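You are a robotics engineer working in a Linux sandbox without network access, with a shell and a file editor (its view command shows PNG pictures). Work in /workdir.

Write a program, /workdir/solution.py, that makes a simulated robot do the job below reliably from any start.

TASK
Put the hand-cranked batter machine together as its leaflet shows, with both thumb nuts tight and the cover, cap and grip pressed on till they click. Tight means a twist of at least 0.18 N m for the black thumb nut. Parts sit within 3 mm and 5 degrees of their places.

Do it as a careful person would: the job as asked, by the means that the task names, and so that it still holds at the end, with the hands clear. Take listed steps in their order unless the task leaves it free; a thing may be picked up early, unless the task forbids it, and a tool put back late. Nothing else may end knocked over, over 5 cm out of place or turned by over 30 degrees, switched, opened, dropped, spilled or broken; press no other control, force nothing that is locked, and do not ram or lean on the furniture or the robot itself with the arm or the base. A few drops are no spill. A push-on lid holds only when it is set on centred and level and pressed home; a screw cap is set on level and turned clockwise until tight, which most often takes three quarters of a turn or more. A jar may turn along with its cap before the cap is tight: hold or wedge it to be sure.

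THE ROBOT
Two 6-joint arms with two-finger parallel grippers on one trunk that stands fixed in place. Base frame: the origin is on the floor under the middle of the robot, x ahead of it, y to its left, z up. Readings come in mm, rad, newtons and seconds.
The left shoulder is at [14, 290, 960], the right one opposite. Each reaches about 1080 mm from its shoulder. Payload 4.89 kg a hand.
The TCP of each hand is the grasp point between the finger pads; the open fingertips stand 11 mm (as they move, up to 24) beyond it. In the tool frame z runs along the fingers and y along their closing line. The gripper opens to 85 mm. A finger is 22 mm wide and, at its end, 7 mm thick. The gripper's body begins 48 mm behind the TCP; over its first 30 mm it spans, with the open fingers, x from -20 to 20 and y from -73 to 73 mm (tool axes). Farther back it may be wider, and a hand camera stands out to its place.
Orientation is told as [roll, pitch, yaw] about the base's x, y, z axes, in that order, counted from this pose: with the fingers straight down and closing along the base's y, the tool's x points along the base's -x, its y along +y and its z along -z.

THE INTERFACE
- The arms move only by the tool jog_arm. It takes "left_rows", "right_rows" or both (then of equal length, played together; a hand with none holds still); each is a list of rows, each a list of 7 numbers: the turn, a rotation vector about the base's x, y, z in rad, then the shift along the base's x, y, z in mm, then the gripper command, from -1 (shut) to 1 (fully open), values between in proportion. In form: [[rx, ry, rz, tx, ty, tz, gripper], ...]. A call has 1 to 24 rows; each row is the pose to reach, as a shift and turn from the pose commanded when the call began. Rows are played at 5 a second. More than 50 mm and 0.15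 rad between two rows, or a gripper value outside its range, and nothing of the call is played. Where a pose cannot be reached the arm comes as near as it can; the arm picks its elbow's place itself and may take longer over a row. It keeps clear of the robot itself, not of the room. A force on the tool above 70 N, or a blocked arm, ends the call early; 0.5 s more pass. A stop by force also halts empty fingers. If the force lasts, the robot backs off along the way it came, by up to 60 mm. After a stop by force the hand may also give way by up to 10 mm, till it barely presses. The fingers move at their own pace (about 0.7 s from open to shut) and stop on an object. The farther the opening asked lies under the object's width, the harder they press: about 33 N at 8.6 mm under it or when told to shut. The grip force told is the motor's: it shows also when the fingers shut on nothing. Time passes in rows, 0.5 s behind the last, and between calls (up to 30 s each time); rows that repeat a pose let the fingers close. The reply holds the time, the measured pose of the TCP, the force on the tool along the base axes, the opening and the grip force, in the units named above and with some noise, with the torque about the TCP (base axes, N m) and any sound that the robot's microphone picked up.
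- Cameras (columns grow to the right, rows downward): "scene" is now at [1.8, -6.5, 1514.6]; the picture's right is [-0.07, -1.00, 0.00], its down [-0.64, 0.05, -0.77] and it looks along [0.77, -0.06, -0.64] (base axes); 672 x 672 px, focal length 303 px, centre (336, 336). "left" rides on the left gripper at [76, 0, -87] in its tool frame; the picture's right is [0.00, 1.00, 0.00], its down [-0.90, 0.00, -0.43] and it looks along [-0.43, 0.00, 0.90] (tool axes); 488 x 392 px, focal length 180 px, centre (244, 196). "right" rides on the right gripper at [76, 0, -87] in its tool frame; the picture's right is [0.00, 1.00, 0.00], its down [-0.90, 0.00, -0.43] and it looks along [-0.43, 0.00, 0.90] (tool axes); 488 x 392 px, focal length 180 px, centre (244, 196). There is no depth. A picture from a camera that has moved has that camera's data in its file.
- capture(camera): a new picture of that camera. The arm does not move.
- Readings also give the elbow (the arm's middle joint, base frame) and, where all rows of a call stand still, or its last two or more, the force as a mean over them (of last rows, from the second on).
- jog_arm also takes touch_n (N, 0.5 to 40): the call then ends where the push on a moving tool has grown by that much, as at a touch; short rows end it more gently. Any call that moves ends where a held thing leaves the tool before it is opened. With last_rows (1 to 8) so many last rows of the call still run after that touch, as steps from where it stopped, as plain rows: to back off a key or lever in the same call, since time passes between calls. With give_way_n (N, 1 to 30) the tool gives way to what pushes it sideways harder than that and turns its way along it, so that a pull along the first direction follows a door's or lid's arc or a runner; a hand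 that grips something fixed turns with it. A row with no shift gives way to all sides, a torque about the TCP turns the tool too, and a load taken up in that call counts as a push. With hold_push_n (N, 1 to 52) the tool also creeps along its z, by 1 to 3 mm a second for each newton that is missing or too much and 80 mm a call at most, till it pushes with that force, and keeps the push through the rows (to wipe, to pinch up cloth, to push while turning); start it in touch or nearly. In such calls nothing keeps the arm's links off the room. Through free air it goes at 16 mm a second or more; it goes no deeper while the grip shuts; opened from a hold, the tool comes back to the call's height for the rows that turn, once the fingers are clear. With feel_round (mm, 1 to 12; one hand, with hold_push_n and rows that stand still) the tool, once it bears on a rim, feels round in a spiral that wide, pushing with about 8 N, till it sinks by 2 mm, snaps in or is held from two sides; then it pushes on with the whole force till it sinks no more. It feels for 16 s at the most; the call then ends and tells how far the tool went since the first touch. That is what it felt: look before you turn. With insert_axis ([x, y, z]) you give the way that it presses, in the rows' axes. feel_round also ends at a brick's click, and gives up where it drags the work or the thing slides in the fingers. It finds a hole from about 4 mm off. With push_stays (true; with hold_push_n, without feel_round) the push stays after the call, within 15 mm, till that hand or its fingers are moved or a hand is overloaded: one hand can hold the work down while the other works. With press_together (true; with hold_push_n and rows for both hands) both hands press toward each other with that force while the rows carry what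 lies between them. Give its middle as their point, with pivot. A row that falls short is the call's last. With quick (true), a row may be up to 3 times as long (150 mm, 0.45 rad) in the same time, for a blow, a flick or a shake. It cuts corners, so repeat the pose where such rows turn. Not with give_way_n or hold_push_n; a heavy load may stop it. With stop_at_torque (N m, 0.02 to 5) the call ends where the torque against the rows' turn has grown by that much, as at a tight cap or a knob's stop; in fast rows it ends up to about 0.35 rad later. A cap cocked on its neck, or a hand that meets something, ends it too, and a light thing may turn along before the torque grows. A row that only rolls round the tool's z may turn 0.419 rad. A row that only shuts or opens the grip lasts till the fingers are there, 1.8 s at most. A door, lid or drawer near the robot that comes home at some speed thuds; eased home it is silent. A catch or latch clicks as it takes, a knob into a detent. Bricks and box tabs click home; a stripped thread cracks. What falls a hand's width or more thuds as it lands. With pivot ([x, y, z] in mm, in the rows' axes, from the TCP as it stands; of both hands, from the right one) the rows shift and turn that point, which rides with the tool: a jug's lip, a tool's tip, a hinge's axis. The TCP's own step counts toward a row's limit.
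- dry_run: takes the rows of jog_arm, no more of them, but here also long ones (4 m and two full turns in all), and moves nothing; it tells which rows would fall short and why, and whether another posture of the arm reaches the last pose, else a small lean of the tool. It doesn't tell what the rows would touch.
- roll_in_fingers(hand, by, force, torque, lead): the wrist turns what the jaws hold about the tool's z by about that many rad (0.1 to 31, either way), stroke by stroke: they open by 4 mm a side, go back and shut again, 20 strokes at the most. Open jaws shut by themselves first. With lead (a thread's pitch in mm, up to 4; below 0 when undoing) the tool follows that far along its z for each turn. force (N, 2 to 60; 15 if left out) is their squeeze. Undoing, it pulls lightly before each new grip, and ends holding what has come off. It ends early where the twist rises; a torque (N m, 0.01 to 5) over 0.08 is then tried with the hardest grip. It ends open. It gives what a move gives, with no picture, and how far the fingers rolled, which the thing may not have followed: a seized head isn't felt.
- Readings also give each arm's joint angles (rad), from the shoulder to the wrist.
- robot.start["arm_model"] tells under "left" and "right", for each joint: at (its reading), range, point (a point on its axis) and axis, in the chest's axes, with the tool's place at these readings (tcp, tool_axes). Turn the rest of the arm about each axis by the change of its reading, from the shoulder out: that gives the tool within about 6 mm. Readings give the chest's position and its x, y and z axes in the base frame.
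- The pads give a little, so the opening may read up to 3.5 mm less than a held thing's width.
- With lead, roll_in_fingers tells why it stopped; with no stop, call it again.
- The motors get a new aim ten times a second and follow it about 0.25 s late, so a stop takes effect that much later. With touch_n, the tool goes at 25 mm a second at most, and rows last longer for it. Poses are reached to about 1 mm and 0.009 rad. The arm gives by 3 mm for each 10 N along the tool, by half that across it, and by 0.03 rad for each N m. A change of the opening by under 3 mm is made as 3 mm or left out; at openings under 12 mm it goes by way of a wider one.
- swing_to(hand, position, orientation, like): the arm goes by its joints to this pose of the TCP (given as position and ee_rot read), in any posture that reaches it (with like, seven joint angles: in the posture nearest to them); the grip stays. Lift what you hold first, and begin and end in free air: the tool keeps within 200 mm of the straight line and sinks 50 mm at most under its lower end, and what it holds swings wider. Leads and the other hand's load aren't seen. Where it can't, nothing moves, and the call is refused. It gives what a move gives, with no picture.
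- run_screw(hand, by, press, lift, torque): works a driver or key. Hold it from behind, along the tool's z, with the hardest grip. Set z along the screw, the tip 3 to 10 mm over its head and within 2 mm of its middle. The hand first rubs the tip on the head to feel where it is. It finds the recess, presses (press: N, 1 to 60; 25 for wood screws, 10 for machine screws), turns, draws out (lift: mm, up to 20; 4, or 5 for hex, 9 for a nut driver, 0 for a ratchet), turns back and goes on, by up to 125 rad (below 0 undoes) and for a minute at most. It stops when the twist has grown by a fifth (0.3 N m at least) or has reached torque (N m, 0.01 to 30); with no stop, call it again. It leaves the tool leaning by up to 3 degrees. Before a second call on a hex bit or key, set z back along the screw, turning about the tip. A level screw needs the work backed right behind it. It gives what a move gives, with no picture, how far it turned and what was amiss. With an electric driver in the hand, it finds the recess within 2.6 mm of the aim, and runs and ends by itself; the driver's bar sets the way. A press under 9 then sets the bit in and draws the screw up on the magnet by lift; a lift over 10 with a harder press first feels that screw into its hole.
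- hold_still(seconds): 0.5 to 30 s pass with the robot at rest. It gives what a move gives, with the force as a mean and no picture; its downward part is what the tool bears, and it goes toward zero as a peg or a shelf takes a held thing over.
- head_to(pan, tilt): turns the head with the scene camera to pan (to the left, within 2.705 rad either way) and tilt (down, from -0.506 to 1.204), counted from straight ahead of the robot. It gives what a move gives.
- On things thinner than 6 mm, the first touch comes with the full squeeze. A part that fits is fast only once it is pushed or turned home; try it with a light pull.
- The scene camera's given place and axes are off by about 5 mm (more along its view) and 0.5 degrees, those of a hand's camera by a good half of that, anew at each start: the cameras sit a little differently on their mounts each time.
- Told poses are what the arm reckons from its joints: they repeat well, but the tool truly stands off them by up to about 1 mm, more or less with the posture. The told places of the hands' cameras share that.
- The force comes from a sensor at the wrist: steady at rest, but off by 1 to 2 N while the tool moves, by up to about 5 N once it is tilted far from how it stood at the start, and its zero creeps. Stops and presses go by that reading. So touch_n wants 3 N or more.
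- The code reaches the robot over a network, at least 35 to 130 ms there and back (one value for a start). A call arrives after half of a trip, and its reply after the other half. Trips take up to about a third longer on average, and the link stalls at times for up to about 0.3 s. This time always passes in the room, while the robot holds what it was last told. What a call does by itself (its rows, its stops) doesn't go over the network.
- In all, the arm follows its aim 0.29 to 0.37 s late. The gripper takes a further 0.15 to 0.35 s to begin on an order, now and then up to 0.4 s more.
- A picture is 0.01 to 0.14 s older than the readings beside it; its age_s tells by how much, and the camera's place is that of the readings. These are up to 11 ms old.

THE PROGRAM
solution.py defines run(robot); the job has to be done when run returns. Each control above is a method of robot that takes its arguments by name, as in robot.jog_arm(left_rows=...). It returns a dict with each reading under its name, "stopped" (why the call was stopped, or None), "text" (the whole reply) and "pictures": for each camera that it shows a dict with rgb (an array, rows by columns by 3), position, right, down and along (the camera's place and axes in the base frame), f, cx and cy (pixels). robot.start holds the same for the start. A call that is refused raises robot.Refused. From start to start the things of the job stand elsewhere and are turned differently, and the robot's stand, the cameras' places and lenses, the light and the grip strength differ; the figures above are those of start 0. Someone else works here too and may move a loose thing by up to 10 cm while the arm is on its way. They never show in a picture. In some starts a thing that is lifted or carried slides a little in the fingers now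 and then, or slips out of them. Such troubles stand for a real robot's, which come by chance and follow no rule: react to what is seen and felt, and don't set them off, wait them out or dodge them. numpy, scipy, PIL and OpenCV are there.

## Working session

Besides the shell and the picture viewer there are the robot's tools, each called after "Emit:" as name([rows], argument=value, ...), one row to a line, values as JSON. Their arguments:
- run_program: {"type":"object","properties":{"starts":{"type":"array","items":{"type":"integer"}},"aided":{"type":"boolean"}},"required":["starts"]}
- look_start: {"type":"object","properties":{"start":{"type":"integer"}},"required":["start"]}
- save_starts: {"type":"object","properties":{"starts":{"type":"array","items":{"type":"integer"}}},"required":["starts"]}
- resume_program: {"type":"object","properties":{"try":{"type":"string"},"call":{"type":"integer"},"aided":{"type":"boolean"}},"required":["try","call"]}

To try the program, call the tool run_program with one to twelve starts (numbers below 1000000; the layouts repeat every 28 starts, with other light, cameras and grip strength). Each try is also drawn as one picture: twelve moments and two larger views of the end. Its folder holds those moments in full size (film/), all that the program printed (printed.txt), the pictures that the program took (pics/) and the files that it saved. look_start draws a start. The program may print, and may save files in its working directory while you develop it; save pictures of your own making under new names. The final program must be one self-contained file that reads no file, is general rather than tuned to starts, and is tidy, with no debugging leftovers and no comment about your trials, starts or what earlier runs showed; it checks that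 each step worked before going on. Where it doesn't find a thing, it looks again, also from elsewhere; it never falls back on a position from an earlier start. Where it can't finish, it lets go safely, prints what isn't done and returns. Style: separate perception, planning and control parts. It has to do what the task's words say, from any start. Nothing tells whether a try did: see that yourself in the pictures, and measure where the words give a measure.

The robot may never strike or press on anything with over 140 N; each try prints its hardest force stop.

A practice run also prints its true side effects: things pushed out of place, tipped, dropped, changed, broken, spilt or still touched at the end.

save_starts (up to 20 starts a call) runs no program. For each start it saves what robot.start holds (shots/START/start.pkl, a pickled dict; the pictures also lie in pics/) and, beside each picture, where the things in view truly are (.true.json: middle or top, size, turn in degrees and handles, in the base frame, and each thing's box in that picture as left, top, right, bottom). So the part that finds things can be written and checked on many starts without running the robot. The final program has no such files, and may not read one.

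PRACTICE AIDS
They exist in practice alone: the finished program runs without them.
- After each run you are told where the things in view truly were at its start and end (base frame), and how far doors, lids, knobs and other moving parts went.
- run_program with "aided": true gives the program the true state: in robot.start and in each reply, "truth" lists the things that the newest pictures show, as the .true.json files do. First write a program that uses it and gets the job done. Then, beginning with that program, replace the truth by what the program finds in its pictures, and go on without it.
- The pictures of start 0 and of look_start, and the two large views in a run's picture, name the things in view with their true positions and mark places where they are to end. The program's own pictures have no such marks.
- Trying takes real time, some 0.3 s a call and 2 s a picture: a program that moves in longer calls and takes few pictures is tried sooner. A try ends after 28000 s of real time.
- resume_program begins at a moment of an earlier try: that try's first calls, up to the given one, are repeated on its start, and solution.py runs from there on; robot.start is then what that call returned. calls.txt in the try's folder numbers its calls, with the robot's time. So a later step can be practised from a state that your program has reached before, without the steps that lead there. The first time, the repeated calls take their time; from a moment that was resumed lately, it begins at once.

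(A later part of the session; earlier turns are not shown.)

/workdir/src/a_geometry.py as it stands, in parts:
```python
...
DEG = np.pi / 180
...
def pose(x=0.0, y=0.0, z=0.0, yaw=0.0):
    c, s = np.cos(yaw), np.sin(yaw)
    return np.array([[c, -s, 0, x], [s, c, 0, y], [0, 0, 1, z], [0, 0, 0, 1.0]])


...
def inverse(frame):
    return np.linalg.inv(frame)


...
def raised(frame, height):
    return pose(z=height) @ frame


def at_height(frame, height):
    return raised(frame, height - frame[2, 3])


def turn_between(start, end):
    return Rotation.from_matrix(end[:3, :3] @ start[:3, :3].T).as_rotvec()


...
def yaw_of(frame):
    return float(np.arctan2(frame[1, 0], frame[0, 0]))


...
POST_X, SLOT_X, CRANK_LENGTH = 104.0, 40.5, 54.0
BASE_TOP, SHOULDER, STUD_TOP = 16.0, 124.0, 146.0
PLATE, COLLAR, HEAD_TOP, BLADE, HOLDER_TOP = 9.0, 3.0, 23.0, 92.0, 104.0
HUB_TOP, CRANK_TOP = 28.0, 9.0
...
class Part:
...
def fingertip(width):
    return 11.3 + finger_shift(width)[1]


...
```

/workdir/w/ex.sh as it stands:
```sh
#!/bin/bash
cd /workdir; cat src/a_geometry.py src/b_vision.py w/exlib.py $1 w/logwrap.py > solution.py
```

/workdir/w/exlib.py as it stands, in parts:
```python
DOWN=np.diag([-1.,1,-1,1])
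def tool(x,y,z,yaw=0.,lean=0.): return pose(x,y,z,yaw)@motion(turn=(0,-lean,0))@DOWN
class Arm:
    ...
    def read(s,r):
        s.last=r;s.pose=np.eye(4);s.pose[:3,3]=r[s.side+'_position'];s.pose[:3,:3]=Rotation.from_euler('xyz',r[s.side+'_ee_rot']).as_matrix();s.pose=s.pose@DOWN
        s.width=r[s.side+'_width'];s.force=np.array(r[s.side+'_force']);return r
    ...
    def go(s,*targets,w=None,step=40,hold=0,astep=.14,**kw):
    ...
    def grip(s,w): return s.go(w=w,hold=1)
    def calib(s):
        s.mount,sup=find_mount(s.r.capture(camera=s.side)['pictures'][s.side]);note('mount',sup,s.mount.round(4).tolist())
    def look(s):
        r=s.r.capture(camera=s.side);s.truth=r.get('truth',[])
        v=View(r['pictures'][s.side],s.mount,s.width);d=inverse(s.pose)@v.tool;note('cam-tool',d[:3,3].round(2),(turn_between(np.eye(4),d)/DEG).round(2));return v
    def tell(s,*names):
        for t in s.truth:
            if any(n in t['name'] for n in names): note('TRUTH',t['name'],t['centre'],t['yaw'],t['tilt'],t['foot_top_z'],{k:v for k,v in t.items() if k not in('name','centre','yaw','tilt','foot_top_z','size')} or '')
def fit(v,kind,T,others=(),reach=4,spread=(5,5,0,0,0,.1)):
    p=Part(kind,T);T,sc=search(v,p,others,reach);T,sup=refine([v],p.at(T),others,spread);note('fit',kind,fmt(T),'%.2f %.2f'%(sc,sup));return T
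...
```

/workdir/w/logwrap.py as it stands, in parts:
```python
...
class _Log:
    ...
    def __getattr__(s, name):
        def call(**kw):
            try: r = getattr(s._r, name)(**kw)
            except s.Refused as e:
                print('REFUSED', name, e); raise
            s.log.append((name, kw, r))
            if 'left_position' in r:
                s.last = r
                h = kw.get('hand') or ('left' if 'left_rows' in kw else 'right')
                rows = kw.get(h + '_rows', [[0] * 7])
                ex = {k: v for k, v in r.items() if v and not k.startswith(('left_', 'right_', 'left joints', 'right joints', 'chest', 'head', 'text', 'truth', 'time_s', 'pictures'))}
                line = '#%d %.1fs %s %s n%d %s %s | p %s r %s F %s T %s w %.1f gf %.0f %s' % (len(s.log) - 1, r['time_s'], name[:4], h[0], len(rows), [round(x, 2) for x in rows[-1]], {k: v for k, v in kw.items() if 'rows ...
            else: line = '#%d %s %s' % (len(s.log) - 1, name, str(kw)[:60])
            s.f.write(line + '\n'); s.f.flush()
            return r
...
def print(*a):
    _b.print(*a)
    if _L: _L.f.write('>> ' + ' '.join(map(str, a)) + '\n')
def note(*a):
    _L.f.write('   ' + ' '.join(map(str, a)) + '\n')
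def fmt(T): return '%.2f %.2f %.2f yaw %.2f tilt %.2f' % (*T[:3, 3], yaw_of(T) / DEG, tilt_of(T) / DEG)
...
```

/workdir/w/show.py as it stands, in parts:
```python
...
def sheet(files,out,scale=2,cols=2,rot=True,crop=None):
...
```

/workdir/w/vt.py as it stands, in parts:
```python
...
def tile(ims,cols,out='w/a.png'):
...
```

```bash
cd /workdir && grep -v cam-tool runs/007_start0/calls_log.txt | cut -c1-420; cat > w/sheet.py <<'E'
import sys,glob
from PIL import Image,ImageDraw
# sheet.py run first last [crop]
run=sys.argv[1];fs=sorted(glob.glob(f'runs/{run}*/pics/*.png'));sel=eval('fs['+sys.argv[2]+']') if ':' in sys.argv[2] else [fs[int(i)] for i in sys.argv[2].split(',')]
box=eval(sys.argv[3]) if len(sys.argv)>3 else (0,0,488,392);s=float(sys.argv[4]) if len(sys.argv)>4 else 1
ims=[]
for f in sel:
    im=Image.open(f).crop(box);im=im.resize((int(im.width*s),int(im.height*s)),Image.BICUBIC).point(lambda v:255*(v/255)**.75);ImageDraw.Draw(im).text((2,2),'%d %s'%(fs.index(f),f.split('/')[-1]),fill=(255,255,0));ims.append(im)
sys.path.insert(0,'w');from vt import tile
tile(ims,max(1,1500//ims[0].width))
E
python3 w/sheet.py 007 -12: "(164,170,324,330)" 2.3
```

```text
#1 capture {'camera': 'left'}
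   mount 0.7083333333333334 [[-0.0051, -0.9043, -0.4269, 77.2469], [1.0, -0.0037, -0.0042, -1.1954], [0.0022, -0.4269, 0.9043, -83.5719], [0.0, 0.0, 0.0, 1.0]]
#2 capture {'camera': 'left'}
   fit bridge 790.78 -27.27 863.82 yaw -84.05 tilt 0.00 0.81 0.91
   fit stand 790.09 -26.90 740.00 yaw -83.91 tilt 0.00 0.59 0.69
#3 66.7s jog_ l n8 [0.0, -0.0, 0.0, -141.9, 31.8, -101.15, 0.18]  | p [648.5, 4.8, 812.0] r [0.002, -0.004, -1.468] F [-0.1, 0.0, 0.3] T [0.0, 0.0, 0.01] w 50.3 gf 0 
#4 capture {'camera': 'left'}
   fit nut 648.91 5.74 740.00 yaw -84.05 tilt 0.00 0.94 0.84
#5 68.1s jog_ l n3 [0.0, 0.0, 0.0, 0.41, 0.94, -44.25, 0.18]  | p [648.5, 5.5, 767.6] r [0.003, 0.0, -1.466] F [-2.8, 0.6, 1.4] T [-0.03, -0.31, 0.04] w 50.3 gf 0 
#6 capture {'camera': 'left'}
   fit nut 648.98 5.97 740.00 yaw -84.05 tilt 0.00 0.84 0.81
#7 69.5s jog_ l n1 [0.0, 0.0, 0.0, 0.0, 0.0, 0.0, -1.0]  | p [648.9, 5.4, 767.7] r [-0.002, 0.0, -1.466] F [-0.3, 0.0, 0.4] T [0.0, -0.04, 0.0] w 27.7 gf 33 
#8 capture {'camera': 'left'}
   fit nut 649.33 5.97 740.00 yaw -84.05 tilt 0.00 0.79 0.77
#9 71.6s jog_ l n6 [0.0, -0.0, -0.0, 0.01, 0.34, 172.3, -1.0]  | p [648.6, 5.9, 940.5] r [-0.002, 0.0, -1.466] F [-0.1, 0.1, -0.1] T [-0.02, -0.02, -0.01] w 27.7 gf 33 
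#10 capture {'camera': 'left'}
   TRUTH black thumb nut [649.0, 6.0, 921.0] -107.0 0 [912.0, 929.0] 
   TRUTH black thumb nut [670.0, -82.0, 748.0] -91.0 0 [740.0, 757.0] 
   fit nut 647.74 5.92 912.84 yaw -84.00 tilt 0.00 0.65 0.50
   0.19 1.13 27.75 yaw 0.00 tilt 0.00
#11 73.8s jog_ l n6 [0.0, -0.0, 0.0, 131.61, 70.54, -21.75, -1.0]  | p [780.9, 76.8, 918.3] r [0.0, 0.0, -1.466] F [0.0, 0.5, 0.4] T [-0.06, 0.01, 0.01] w 27.7 gf 33 
#12 capture {'camera': 'left'}
   TRUTH black thumb nut [781.0, 77.0, 899.0] -107.0 0 [890.0, 907.0] 
   TRUTH black thumb nut [670.0, -82.0, 748.0] -91.0 0 [740.0, 757.0] 
#13 75.9s jog_ l n14 [-0.0, 0.0, 0.0, -0.69, -0.36, -19.55, -1.0] {'touch_n': 5} | p [780.6, 76.8, 913.2] r [-0.002, 0.0, -1.466] F [-0.7, 0.2, 0.5] T [-0.03, 0.03, 0.01] w 27.7 gf 33 {'stopped': "stopped in row 8 (left hand): the force on the tool changed by as much as was asked; the commanded pose now lies on the row's line, as far along as the tool got", 'stopped in row 8 (left hand)': "the force on the tool chang
>> time_s: 75.9
left_position: [780.6, 76.8, 913.2]
left_ee_rot: [-0.002, 0.0, -1.466]
left_force: [-0.7, 0.2, 0.5]
left_wrist_torque: [-0.03, 0.03, 0.01]
left_width: 27.7
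left_finger_force: 33.1
left_joint angles: [0.276, 0.81, 0.0, 1.014, 1.82, 1.571, -1.19]
left_elbow: [354.0, 330.0, 1253.1]
right_position: [529.4, -358.3, 1062.8]
right_ee_rot: [0.0, 0.0, 0.0]
right_force: [-0.9, 0.9, -0.7]
right_wrist_torque: [-0.11, -0.13, 0.0]
right_width: 85.0
right_finger_force: 0.0
right_joint angles: [-0.157, -0.07, 0.0, 1.843, 1.773, 1.571, -0.157]
right_elbow: [32.0, -408.1, 1384.1]
left joints allow a turn about the tool's z of: [1.745, -4.189]
chest position: [-0.2, -0.1, 960.1]
chest axes: [[1.0, 0.0, 0.0], [0.0, 1.0, 0.0], [0.0, 0.0, 1.0]]
head pan, tilt: [-0.075, 0.691]
stopped in row 8 (left hand): the force on the tool changed by as much as was asked; the commanded pose now lies on the row's line, as far along as the tool got
#14 77.1s jog_ l n2 [0.0, 0.0, 0.0, 0.0, 0.0, 0.0, -1.0]  | p [780.7, 76.8, 913.4] r [-0.002, 0.0, -1.466] F [-0.1, 0.1, -0.2] T [-0.01, 0.02, 0.0] w 27.7 gf 33 
#15 capture {'camera': 'left'}
   TRUTH black thumb nut [781.0, 77.0, 894.0] -107.0 0 [885.0, 903.0] 
   TRUTH black thumb nut [670.0, -82.0, 748.0] -91.0 0 [740.0, 757.0] 
#16 93.9s roll l n1 [0, 0, 0, 0, 0, 0, 0] {'by': 3.0, 'lead': 1.25, 'torque': 0.3} | p [778.7, 75.7, 913.3] r [0.0, -0.002, -2.367] F [0.2, 0.6, 0.1] T [-0.1, 0.03, -0.01] w 41.3 gf 0 {'fingers rolled': 3.002, 'strokes': 2}
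>> time_s: 93.9
left_position: [778.7, 75.7, 913.3]
left_ee_rot: [0.0, -0.002, -2.367]
left_force: [0.2, 0.6, 0.1]
left_mean force: [-0.72, 0.77, 0.28]
left_wrist_torque: [-0.1, 0.03, -0.01]
left_width: 41.3
left_finger_force: 0.1
left_joint angles: [0.278, 0.806, 0.0, 1.019, 1.824, 1.569, -2.091]
left_elbow: [353.1, 329.1, 1254.0]
right_position: [529.4, -358.3, 1062.8]
right_ee_rot: [0.0, 0.0, 0.0]
right_force: [-0.7, 0.9, -0.6]
right_mean force: [-0.71, 0.86, -0.49]
right_wrist_torque: [-0.11, -0.1, 0.0]
right_width: 85.0
right_finger_force: 0.1
right_joint angles: [-0.157, -0.07, 0.0, 1.843, 1.773, 1.571, -0.157]
right_elbow: [32.0, -408.1, 1384.1]
chest position: [-0.2, -0.1, 960.1]
chest axes: [[1.0, 0.0, 0.0], [0.0, 1.0, 0.0], [0.0, 0.0, 1.0]]
head pan, tilt: [-0.075, 0.691]
fingers rolled: 3.002
strokes: 2
#17 capture {'camera': 'left'}
   TRUTH batter machine stand [790.0, -27.0, 813.0] -84.0 0 [740.0, 886.0] 
   TRUTH black thumb nut [779.0, 77.0, 890.0] 87.0 0 [881.0, 898.0] 
   TRUTH black thumb nut [670.0, -82.0, 748.0] -91.0 0 [740.0, 757.0] 
#18 118.6s roll l n1 [0, 0, 0, 0, 0, 0, 0] {'by': 3.0, 'lead': 1.25, 'torque': 0.3} | p [779.1, 76.6, 913.7] r [-0.009, -0.004, -2.231] F [0.0, 0.5, 0.0] T [-0.07, 0.01, -0.01] w 41.3 gf 0 {'fingers rolled': 3.002, 'strokes': 3}
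>> time_s: 118.6
left_position: [779.1, 76.6, 913.7]
left_ee_rot: [-0.009, -0.004, -2.231]
left_force: [0.0, 0.5, 0.0]
left_mean force: [-0.07, 0.52, 0.24]
left_wrist_torque: [-0.07, 0.01, -0.01]
left_width: 41.3
left_finger_force: 0.1
left_joint angles: [0.276, 0.81, 0.0, 1.009, 1.81, 1.571, -1.953]
left_elbow: [354.2, 328.9, 1252.8]
right_position: [529.4, -358.3, 1062.8]
right_ee_rot: [0.0, 0.0, 0.0]
right_force: [-0.6, 0.8, -0.9]
right_mean force: [-0.64, 0.76, -0.53]
right_wrist_torque: [-0.09, -0.09, 0.01]
right_width: 85.0
right_finger_force: 0.1
right_joint angles: [-0.157, -0.07, 0.0, 1.843, 1.773, 1.571, -0.157]
right_elbow: [32.0, -408.1, 1384.1]
chest position: [-0.2, -0.1, 960.1]
chest axes: [[1.0, 0.0, 0.0], [0.0, 1.0, 0.0], [0.0, 0.0, 1.0]]
head pan, tilt: [-0.075, 0.691]
fingers rolled: 3.002
strokes: 3
#19 capture {'camera': 'left'}
   TRUTH batter machine stand [790.0, -27.0, 813.0] -84.0 0 [740.0, 886.0] 
   TRUTH black thumb nut [779.0, 77.0, 889.0] -84.0 0 [880.0, 897.0] 
   TRUTH black thumb nut [670.0, -82.0, 748.0] -91.0 0 [740.0, 757.0] 
#20 143.3s roll l n1 [0, 0, 0, 0, 0, 0, 0] {'by': 3.0, 'lead': 1.25, 'torque': 0.3} | p [778.8, 75.9, 913.0] r [-0.016, 0.004, -2.091] F [0.0, 0.3, -0.2] T [-0.06, 0.0, 0.0] w 41.3 gf 0 {'fingers rolled': 3.002, 'strokes': 3}
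>> time_s: 143.3
left_position: [778.8, 75.9, 913.0]
left_ee_rot: [-0.016, 0.004, -2.091]
left_force: [0.0, 0.3, -0.2]
left_mean force: [-0.11, 0.36, -0.13]
left_wrist_torque: [-0.06, 0.0, 0.0]
left_width: 41.3
left_finger_force: 0.1
left_joint angles: [0.279, 0.813, 0.0, 1.002, 1.803, 1.578, -1.812]
left_elbow: [355.2, 328.1, 1252.0]
right_position: [529.4, -358.3, 1062.8]
right_ee_rot: [0.0, 0.0, 0.0]
right_force: [-0.4, 0.9, -0.6]
right_mean force: [-0.24, 1.15, -0.86]
right_wrist_torque: [-0.11, -0.06, 0.0]
right_width: 85.0
right_finger_force: 0.1
right_joint angles: [-0.157, -0.07, 0.0, 1.843, 1.773, 1.571, -0.157]
right_elbow: [32.0, -408.1, 1384.1]
chest position: [-0.2, -0.1, 960.1]
chest axes: [[1.0, 0.0, 0.0], [0.0, 1.0, 0.0], [0.0, 0.0, 1.0]]
head pan, tilt: [-0.075, 0.691]
fingers rolled: 3.002
strokes: 3
#21 capture {'camera': 'left'}
   TRUTH batter machine stand [790.0, -27.0, 813.0] -84.0 0 [740.0, 886.0] 
   TRUTH black thumb nut [779.0, 77.0, 888.0] 105.0 0 [880.0, 897.0] 
   TRUTH black thumb nut [670.0, -82.0, 748.0] -91.0 0 [740.0, 757.0] 
#22 168.0s roll l n1 [0, 0, 0, 0, 0, 0, 0] {'by': 3.0, 'lead': 1.25, 'torque': 0.3} | p [779.4, 76.5, 912.6] r [-0.009, 0.011, -1.953] F [-0.1, 0.0, 0.4] T [0.0, -0.02, -0.01] w 41.3 gf 0 {'fingers rolled': 3.002, 'strokes': 3}
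>> time_s: 168.0
left_position: [779.4, 76.5, 912.6]
left_ee_rot: [-0.009, 0.011, -1.953]
left_force: [-0.1, 0.0, 0.4]
left_mean force: [-0.02, -0.19, 0.35]
left_wrist_torque: [0.0, -0.02, -0.01]
left_width: 41.3
left_finger_force: 0.1
left_joint angles: [0.279, 0.812, 0.0, 1.011, 1.813, 1.581, -1.674]
left_elbow: [353.9, 328.0, 1253.1]
right_position: [529.4, -358.3, 1062.8]
right_ee_rot: [0.0, 0.0, 0.0]
right_force: [-0.1, 1.3, -0.9]
right_mean force: [-0.19, 1.17, -1.03]
right_wrist_torque: [-0.17, -0.03, 0.0]
right_width: 85.0
right_finger_force: 0.1
right_joint angles: [-0.157, -0.07, 0.0, 1.843, 1.773, 1.571, -0.157]
right_elbow: [32.0, -408.1, 1384.1]
chest position: [-0.2, -0.1, 960.1]
chest axes: [[1.0, 0.0, 0.0], [0.0, 1.0, 0.0], [0.0, 0.0, 1.0]]
head pan, tilt: [-0.075, 0.691]
fingers rolled: 3.002
strokes: 3
#23 capture {'camera': 'left'}
   TRUTH batter machine stand [790.0, -27.0, 813.0] -84.0 0 [740.0, 886.0] 
   TRUTH black thumb nut [779.0, 77.0, 888.0] -67.0 0 [879.0, 896.0] 
   TRUTH black thumb nut [670.0, -82.0, 748.0] -91.0 0 [740.0, 757.0] 
#24 185.3s roll l n1 [0, 0, 0, 0, 0, 0, 0] {'by': 3.0, 'lead': 1.25, 'torque': 0.3} | p [779.4, 76.6, 912.1] r [-0.01, 0.002, -2.855] F [0.1, 0.2, 0.3] T [-0.03, 0.02, 0.0] w 41.3 gf 0 {'fingers rolled': 3.002, 'strokes': 2}
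>> time_s: 185.3
left_position: [779.4, 76.6, 912.1]
left_ee_rot: [-0.01, 0.002, -2.855]
left_force: [0.1, 0.2, 0.3]
left_mean force: [-0.13, 0.15, 0.32]
left_wrist_torque: [-0.03, 0.02, 0.0]
left_width: 41.3
left_finger_force: 0.1
left_joint angles: [0.279, 0.81, 0.0, 1.016, 1.822, 1.581, -2.576]
left_elbow: [353.9, 328.0, 1253.1]
right_position: [529.4, -358.3, 1062.8]
right_ee_rot: [0.0, 0.0, 0.0]
right_force: [-0.2, 1.4, -1.1]
right_mean force: [-0.19, 1.18, -1.0]
right_wrist_torque: [-0.18, -0.04, 0.0]
right_width: 85.0
right_finger_force: 0.1
right_joint angles: [-0.157, -0.07, 0.0, 1.843, 1.773, 1.571, -0.157]
right_elbow: [32.0, -408.1, 1384.1]
chest position: [-0.2, -0.1, 960.1]
chest axes: [[1.0, 0.0, 0.0], [0.0, 1.0, 0.0], [0.0, 0.0, 1.0]]
head pan, tilt: [-0.075, 0.691]
fingers rolled: 3.002
strokes: 2
#25 capture {'camera': 'left'}
   TRUTH batter machine stand [790.0, -27.0, 813.0] -84.0 0 [740.0, 886.0] 
   TRUTH black thumb nut [779.0, 77.0, 887.0] 121.0 0 [879.0, 896.0] 
   TRUTH black thumb nut [670.0, -82.0, 748.0] -91.0 0 [740.0, 757.0] 
#26 210.1s roll l n1 [0, 0, 0, 0, 0, 0, 0] {'by': 3.0, 'lead': 1.25, 'torque': 0.3} | p [778.3, 76.3, 912.0] r [-0.006, 0.003, -2.718] F [0.7, 0.4, 0.0] T [-0.08, 0.11, 0.0] w 41.3 gf 0 {'fingers rolled': 3.002, 'strokes': 3}
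>> time_s: 210.1
left_position: [778.3, 76.3, 912.0]
left_ee_rot: [-0.006, 0.003, -2.718]
left_force: [0.7, 0.4, 0.0]
left_mean force: [0.5, 0.56, 0.12]
left_wrist_torque: [-0.08, 0.11, 0.0]
left_width: 41.3
left_finger_force: 0.1
left_joint angles: [0.279, 0.806, 0.0, 1.025, 1.829, 1.578, -2.438]
left_elbow: [352.9, 329.0, 1254.1]
right_position: [529.4, -358.3, 1062.8]
right_ee_rot: [0.0, 0.0, 0.0]
right_force: [-0.1, 1.0, -1.1]
right_mean force: [-0.22, 1.24, -1.04]
right_wrist_torque: [-0.13, -0.02, 0.02]
right_width: 85.0
right_finger_force: 0.1
right_joint angles: [-0.157, -0.07, 0.0, 1.843, 1.773, 1.571, -0.157]
right_elbow: [32.0, -408.1, 1384.1]
chest position: [-0.2, -0.1, 960.1]
chest axes: [[1.0, 0.0, 0.0], [0.0, 1.0, 0.0], [0.0, 0.0, 1.0]]
head pan, tilt: [-0.075, 0.691]
fingers rolled: 3.002
strokes: 3
#27 capture {'camera': 'left'}
   TRUTH batter machine stand [790.0, -27.0, 813.0] -84.0 0 [740.0, 886.0] 
   TRUTH black thumb nut [779.0, 77.0, 887.0] -51.0 0 [878.0, 895.0] 
   TRUTH black thumb nut [670.0, -82.0, 748.0] -91.0 0 [740.0, 757.0] 
>> real time 242 cpu 1
```

View /workdir/w/a.png

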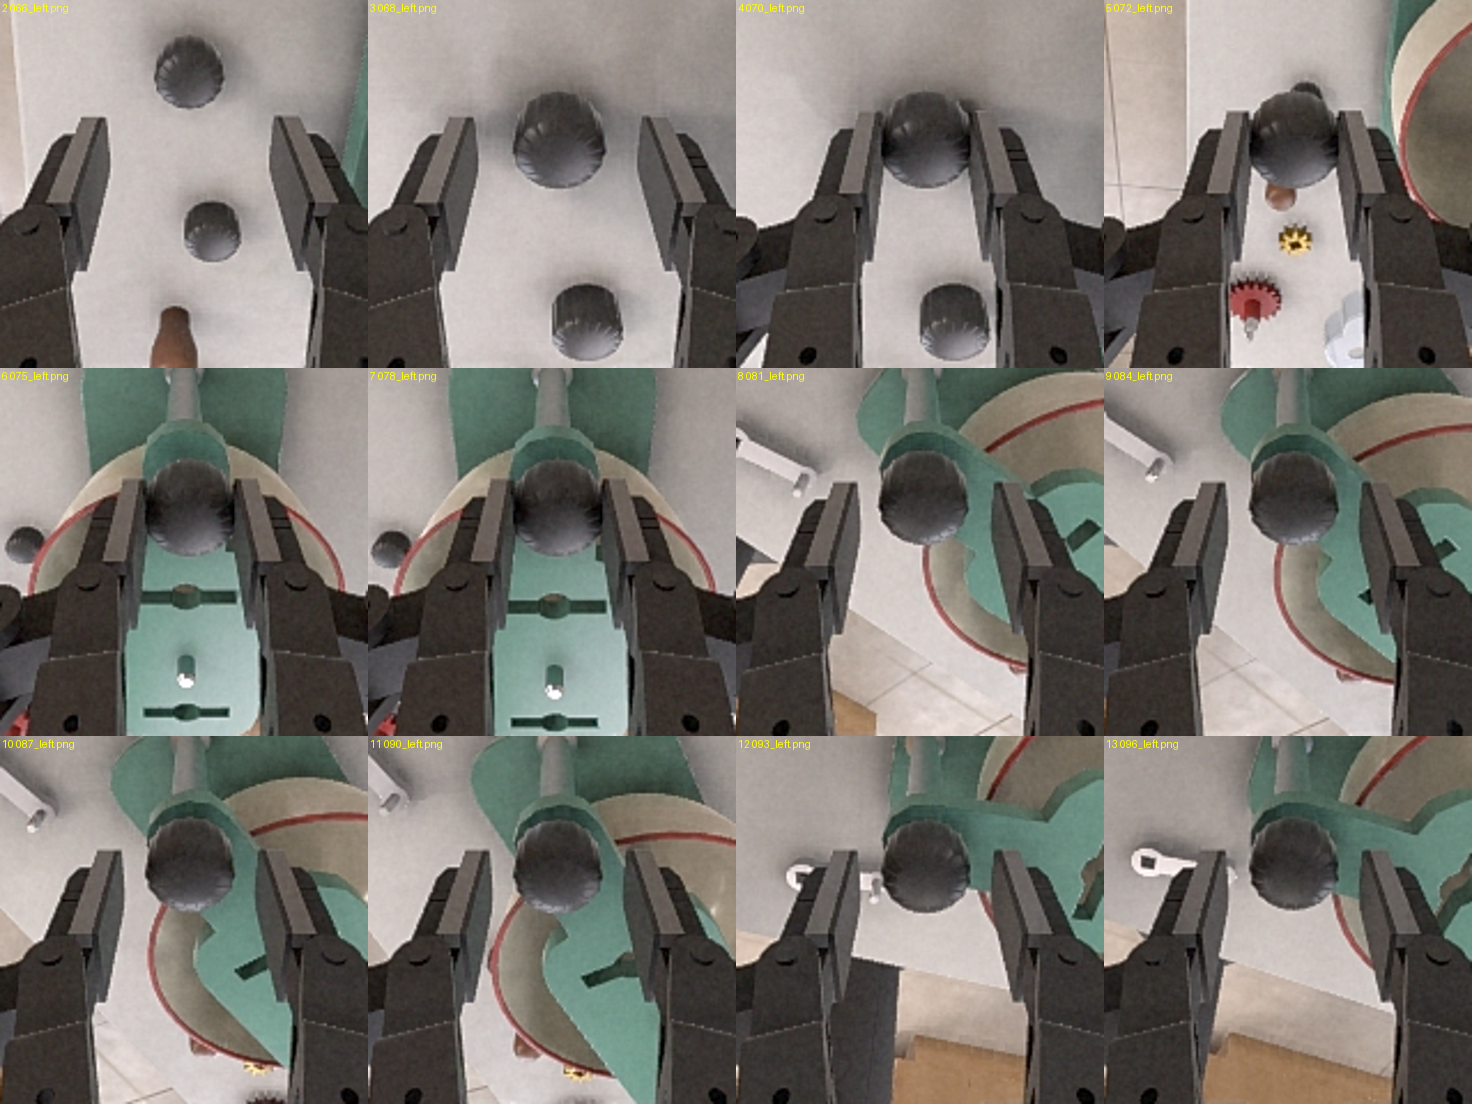

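```bash
cd /workdir && head -3 runs/007_start0/calls.txt | cut -c1-200; tail -3 runs/007_start0/calls.txt | cut -c1-200; python3 - <<'E'
s=open('w/logwrap.py').read()
s=s.replace("ex = {k: v for k, v in r.items() if v and not k.startswith(('left_',","ex = {k: (v[:110] if isinstance(v, str) else v) for k, v in r.items() if v and not k.startswith(('stopped in', 'left_',")
open('w/logwrap.py','w').write(s)
s=open('w/exlib.py').read()
s=s.replace("d=inverse(s.pose)@v.tool;note('cam-tool',d[:3,3].round(2),(turn_between(np.eye(4),d)/DEG).round(2));","")
open('w/exlib.py','w').write(s)
E
cat > w/e3.py <<'E'
def run(robot):
    L=Arm(robot,'left');R=Arm(robot,'right')
    key="left joints allow a turn about the tool's z of"
    L.go(w=42,hold=1);c=tool(779.3,76.5,L.pose[2,3]-5,yaw_of(L.pose@DOWN));L.go(c,hold=1)
    def roll(a,dz,**kw):
        n=int(np.ceil(abs(a)/.41));rows=[[0,0,-a*k/n,0,0,-dz*k/n,L.asked/42.5-1] for k in range(1,n+1)]
        return L.read(robot.jog_arm(left_rows=rows,**kw))
    for k in range(2):
        a=L.last[key];note(a);roll(min(a)+.15,0);L.grip(24);a=L.last[key];a=max(a)-.15
        try: roll(a,a/2/np.pi*1.25,stop_at_torque=.1)
        except robot.Refused: roll(a,0,stop_at_torque=.1)
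        L.grip(42)
    r=L.read(robot.roll_in_fingers(hand='left',by=25.0,lead=1.25,torque=0.3));print(r['text'].split('head pan')[1])
    L.truth=robot.capture(camera='left')['truth'];L.tell('nut','stand')
E
w/ex.sh w/e3.py
```

```text
1 2.5 s jog_arm
2 2.6 s capture
3 2.8 s capture
75 185.4 s capture
76 210.1 s roll_in_fingers
77 210.1 s capture
```

Emit:
resume_program(try="runs/007_start0", call=76, aided=true)

```text
start 0: the program ran to its end; ended at 292 s after 12 calls; force stops 0; side effects: none; picture: runs/008_start0/film.png
truly, at the start (base frame, mm): batter machine stand middle [790.0, -27.0, 813.0], turned -84.0 degrees; enamel batter bowl middle [708.0, 271.0, 786.0], turned -113.0 degrees; gear bridge middle [933.0, 213.0, 762.0], turned -92.0 degrees; paddle beater middle [917.0, -322.0, 809.0], turned -112.0 degrees; small gear middle [679.0, -235.0, 746.0], turned -64.0 degrees; paddle beater middle [887.0, -397.0, 809.0], turned -112.0 degrees; small gear middle [853.0, -212.0, 746.0], turned -83.0 degrees; large gear middle [645.0, -322.0, 764.0], turned -113.0 degrees; crank arm middle [658.0, 107.0, 755.0], turned -77.0 degrees; black thumb nut middle [649.0, 5.0, 748.0], turned -107.0 degrees; black thumb nut middle [670.0, -82.0, 748.0], turned -91.0 degrees; gear cover middle [758.0, -367.0, 754.0], turned -90.0 degrees; wooden crank grip middle [658.0, -161.0, 758.0], turned -108.0 degrees
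truly, at the end (base frame, mm): batter machine stand middle [790.0, -27.0, 813.0], turned -84.0 degrees; enamel batter bowl middle [791.0, -27.0, 802.0], turned -117.0 degrees; gear bridge middle [791.0, -27.0, 874.0], turned -84.0 degrees; paddle beater middle [917.0, -322.0, 809.0], turned -112.0 degrees; small gear middle [679.0, -235.0, 746.0], turned -64.0 degrees; paddle beater middle [887.0, -397.0, 809.0], turned -112.0 degrees; small gear middle [853.0, -212.0, 746.0], turned -83.0 degrees; large gear middle [645.0, -322.0, 764.0], turned -113.0 degrees; crank arm middle [658.0, 107.0, 755.0], turned -77.0 degrees; black thumb nut middle [779.0, 77.0, 882.0], turned -169.0 degrees; black thumb nut middle [670.0, -82.0, 748.0], turned -91.0 degrees; gear cover middle [758.0, -367.0, 754.0], turned -90.0 degrees; wooden crank grip middle [658.0, -161.0, 758.0], turned -108.0 degrees; drying rest middle [933.0, 213.0, 746.0], turned -92.0 degrees; batter machine leaflet middle [1106.0, 9.0, 873.0], turned -89.0 degrees
, tilt: [-0.075, 0.691]
fingers rolled: 9.704
strokes: 6
stopped: the twist at the wrist rose to the torque asked for
real time 125 cpu 1
```

```bash
cd /workdir; cat $(ls -d runs/*|tail -1)/calls_log.txt | cut -c1-420
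```

```text
#1 211.0s jog_ l n1 [0.0, 0.0, 0.0, 0.0, 0.0, 0.0, -0.01]  | p [778.3, 76.2, 911.9] r [-0.005, 0.004, -2.718] F [0.4, 0.7, -0.1] T [-0.12, 0.07, -0.01] w 41.3 gf 0 
#2 212.1s jog_ l n2 [-0.01, 0.0, -0.0, 1.0, 0.3, -5.0, -0.01]  | p [779.8, 77.3, 906.8] r [-0.005, 0.004, -2.718] F [0.1, 0.4, 0.5] T [-0.09, 0.03, 0.01] w 41.3 gf 0 
   [0.524, -5.411]
#3 215.4s jog_ l n13 [0, 0, 5.26, 0, 0, 0.0, -0.01]  | p [779.7, 77.1, 906.8] r [-0.007, -0.004, 2.543] F [0.3, -0.4, 0.1] T [0.03, 0.06, 0.0] w 41.3 gf 0 
#4 216.9s jog_ l n1 [0.0, 0.0, 0.0, 0.0, 0.0, 0.0, -0.44]  | p [779.5, 76.6, 906.8] r [-0.002, -0.005, 2.545] F [-2.2, -1.8, 0.5] T [-0.11, 0.16, -0.03] w 27.3 gf 19 
#5 221.2s jog_ l n14 [0, 0, -5.61, 0, 0, -1.12, -0.44] {'stop_at_torque': 0.1} | p [779.4, 76.8, 905.4] r [-0.003, -0.004, -3.067] F [-0.2, -0.8, 0.3] T [0.01, 0.04, 0.03] w 27.3 gf 19 
#6 222.6s jog_ l n1 [0.0, 0.0, 0.0, 0.0, 0.0, 0.0, -0.01]  | p [779.4, 76.8, 905.4] r [-0.004, -0.004, -3.068] F [0.1, 0.1, 0.3] T [-0.02, 0.03, 0.01] w 42.5 gf 0 
   [0.175, -5.76]
#7 226.1s jog_ l n14 [0, 0, 5.61, 0, 0, 0.0, -0.01]  | p [780.0, 76.6, 905.6] r [0.0, -0.005, 2.547] F [-0.1, -0.1, 0.3] T [-0.01, -0.01, 0.0] w 42.5 gf 0 
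#8 228.1s jog_ l n1 [0.0, 0.0, 0.0, 0.0, 0.0, 0.0, -0.44]  | p [779.7, 76.2, 905.7] r [0.002, -0.003, 2.549] F [-0.4, -3.1, -0.1] T [-0.05, 0.0, 0.03] w 27.7 gf 19 
#9 231.7s jog_ l n14 [0, 0, -5.61, 0, 0, -1.12, -0.44] {'stop_at_torque': 0.1} | p [779.7, 76.7, 904.7] r [-0.003, -0.002, -3.063] F [-0.1, -0.8, 0.4] T [-0.04, 0.02, 0.03] w 27.7 gf 19 
#10 233.0s jog_ l n1 [0.0, 0.0, 0.0, 0.0, 0.0, 0.0, -0.01]  | p [779.7, 76.7, 904.7] r [-0.003, -0.002, -3.065] F [0.5, 0.2, 0.5] T [-0.05, 0.06, 0.0] w 42.1 gf 0 
#11 291.9s roll l n1 [0, 0, 0, 0, 0, 0, 0] {'by': 25.0, 'lead': 1.25, 'torque': 0.3} | p [778.7, 77.0, 902.2] r [0.002, 0.012, -0.585] F [0.0, -0.2, 0.5] T [0.01, 0.0, 0.01] w 41.3 gf 0 {'stopped': 'the twist at the wrist rose to the torque asked for', 'fingers rolled': 9.704, 'strokes': 6}
>> , tilt: [-0.075, 0.691]
fingers rolled: 9.704
strokes: 6
stopped: the twist at the wrist rose to the torque asked for
#12 capture {'camera': 'left'}
   TRUTH batter machine stand [790.0, -27.0, 813.0] -84.0 0 [740.0, 886.0] 
   TRUTH black thumb nut [779.0, 77.0, 882.0] -169.0 0 [874.0, 891.0] 
   TRUTH black thumb nut [670.0, -82.0, 748.0] -91.0 0 [740.0, 757.0] 
>> real time 125 cpu 1
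```

```bash
cd /workdir && sed -i 's/HOLDER_TOP = 9.0, 3.0/HOLDER_TOP = 10.0, 3.0/' src/a_geometry.py && cat > w/e4.py <<'E'
def run(robot):
    L=Arm(robot,'left');R=Arm(robot,'right');R.calib()
    L.go(raised(L.pose,60),tool(600,330,1000),w=85)
    bridge=pose(790.9,-27.4,864,-83.94*DEG);stand=pose(790.2,-27.0,740,-83.9*DEG);yaw=yaw_of(stand)
    nut=pose(670,-82,740,0);G=tool(0,0,3+fingertip(27))
    R.go(at_height(nut@G,930),raised(nut@G,45),w=50,hold=1);v=R.look();nut=fit(v,'nut',nut,spread=(5,5,0,0,0,0))
    R.go(nut@G,step=25,hold=1);R.grip(0);v=R.look();nut=fit(v,'nut',nut,spread=(5,5,0,0,0,0));G=inverse(nut)@v.tool;note(fmt(G@DOWN))
    goal=stand@pose(POST_X,0,STUD_TOP,-yaw)
    R.go(at_height(nut@G,940),pose(-25)@raised(goal@G,10),hold=1);v=R.look()
    oth=[Part('bowl',raised(stand,16)),Part('stand',stand)];bridge=fit(v,'bridge',bridge,oth,spread=(5,5,5,0,0,.1))
    R.go(raised(goal@G,3),hold=1)
    R.go(raised(goal@G,-15),step=1.5,touch_n=5);v=R.look();R.tell('nut')
    key="right joints allow a turn about the tool's z of"
    def roll(a,dz,**kw):
        n=int(np.ceil(abs(a)/.41));rows=[[0,0,-a*k/n,0,0,-dz*k/n,R.asked/42.5-1] for k in range(1,n+1)]
        return R.read(robot.jog_arm(right_rows=rows,**kw))
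    tot=0
    while 1:
        a=min(max(R.last[key])-.15,35-tot);tot+=a
        r=roll(a,a/2/np.pi*1.25,stop_at_torque=.1);R.grip(40)
        if tot>=34.9 or r['stopped']:break
        roll(min(R.last[key])+.15,0);R.grip(24)
    R.read(robot.roll_in_fingers(hand='right',by=25.0,lead=1.25,torque=0.3));v=R.look();R.tell('nut')
    R.go(raised(R.pose,60));R.go(tool(*R.pose[:3,3],0),w=40)
    holder=pose(902,-359.5,740,-112*DEG)
    for s in(-1,1):
        B=holder@pose(s*SLOT_X,0,HOLDER_TOP);G=tool(0,0,9,np.pi/2,20*DEG)@pose(z=-25)
        R.go(at_height(B@G,960),raised(B@G,30),hold=1);v=R.look();holder=fit(v,'holder',holder);B=fit(v,'beater',B,[Part('holder',holder)])
        R.go(B@G,step=20,hold=1);v=R.look();B=fit(v,'beater',B,[Part('holder',holder)]);R.grip(0);v=R.look();B2=fit(v,'beater',B,[Part('holder',holder)]);G=inverse(B2)@v.tool
        R.go(raised(R.pose,110),step=15);R.go(raised(R.pose,45),hold=1);v=R.look();R.tell('beater');fit(v,'beater',v.tool@inverse(G))
        goal=bridge@pose(s*SLOT_X,0,PLATE);goal[2,3]=874
        R.go(raised(goal@G,125),raised(goal@G,100),hold=1);v=R.look();R.tell('beater');fit(v,'beater',v.tool@inverse(G))
        R.go(raised(goal@G,20),step=5,touch_n=5);v=R.look();R.tell('beater');note('goal',fmt(goal@G))
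        R.go(raised(goal@G,-3),step=2,touch_n=5);v=R.look();R.tell('beater')
        R.grip(30);R.go(raised(R.pose,30),hold=1);v=R.look();R.tell('beater');fit(v,'beater',goal,[Part('bridge',bridge)],spread=(3,3,3,0,0,.1));R.go(at_height(R.pose,960),w=40)
E
w/ex.sh w/e4.py
```

```text
(no output)
```

Emit:
resume_program(try="runs/008_start0", call=87, aided=true)

```text
start 0: the program ran to its end; ended at 452 s after 80 calls; force stops 0; side effects: none; picture: runs/009_start0/film.png
truly, at the start (base frame, mm): batter machine stand middle [790.0, -27.0, 813.0], turned -84.0 degrees; enamel batter bowl middle [708.0, 271.0, 786.0], turned -113.0 degrees; gear bridge middle [933.0, 213.0, 762.0], turned -92.0 degrees; paddle beater middle [917.0, -322.0, 809.0], turned -112.0 degrees; small gear middle [679.0, -235.0, 746.0], turned -64.0 degrees; paddle beater middle [887.0, -397.0, 809.0], turned -112.0 degrees; small gear middle [853.0, -212.0, 746.0], turned -83.0 degrees; large gear middle [645.0, -322.0, 764.0], turned -113.0 degrees; crank arm middle [658.0, 107.0, 755.0], turned -77.0 degrees; black thumb nut middle [649.0, 5.0, 748.0], turned -107.0 degrees; black thumb nut middle [670.0, -82.0, 748.0], turned -91.0 degrees; gear cover middle [758.0, -367.0, 754.0], turned -90.0 degrees; wooden crank grip middle [658.0, -161.0, 758.0], turned -108.0 degrees
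truly, at the end (base frame, mm): batter machine stand middle [790.0, -27.0, 813.0], turned -84.0 degrees; enamel batter bowl middle [791.0, -27.0, 802.0], turned -117.0 degrees; gear bridge middle [791.0, -27.0, 874.0], turned -84.0 degrees; paddle beater middle [787.0, 13.0, 839.0], turned -85.0 degrees; small gear middle [679.0, -235.0, 746.0], turned -64.0 degrees; paddle beater middle [796.0, -68.0, 839.0], turned -83.0 degrees; small gear middle [853.0, -212.0, 746.0], turned -83.0 degrees; large gear middle [645.0, -322.0, 764.0], turned -113.0 degrees; crank arm middle [658.0, 107.0, 755.0], turned -77.0 degrees; black thumb nut middle [779.0, 77.0, 882.0], turned -169.0 degrees; black thumb nut middle [801.0, -130.0, 882.0], turned -95.0 degrees; gear cover middle [758.0, -367.0, 754.0], turned -90.0 degrees; red hub cap middle [904.0, -98.0, 747.0], turned -92.0 degrees; wooden crank grip middle [658.0, -161.0, 758.0], turned -108.0 degrees; batter machine leaflet middle [1106.0, 9.0, 873.0], turned -89.0 degrees; beater holder middle [902.0, -360.0, 792.0], turned -112.0 degrees
real time 262 cpu 2
```

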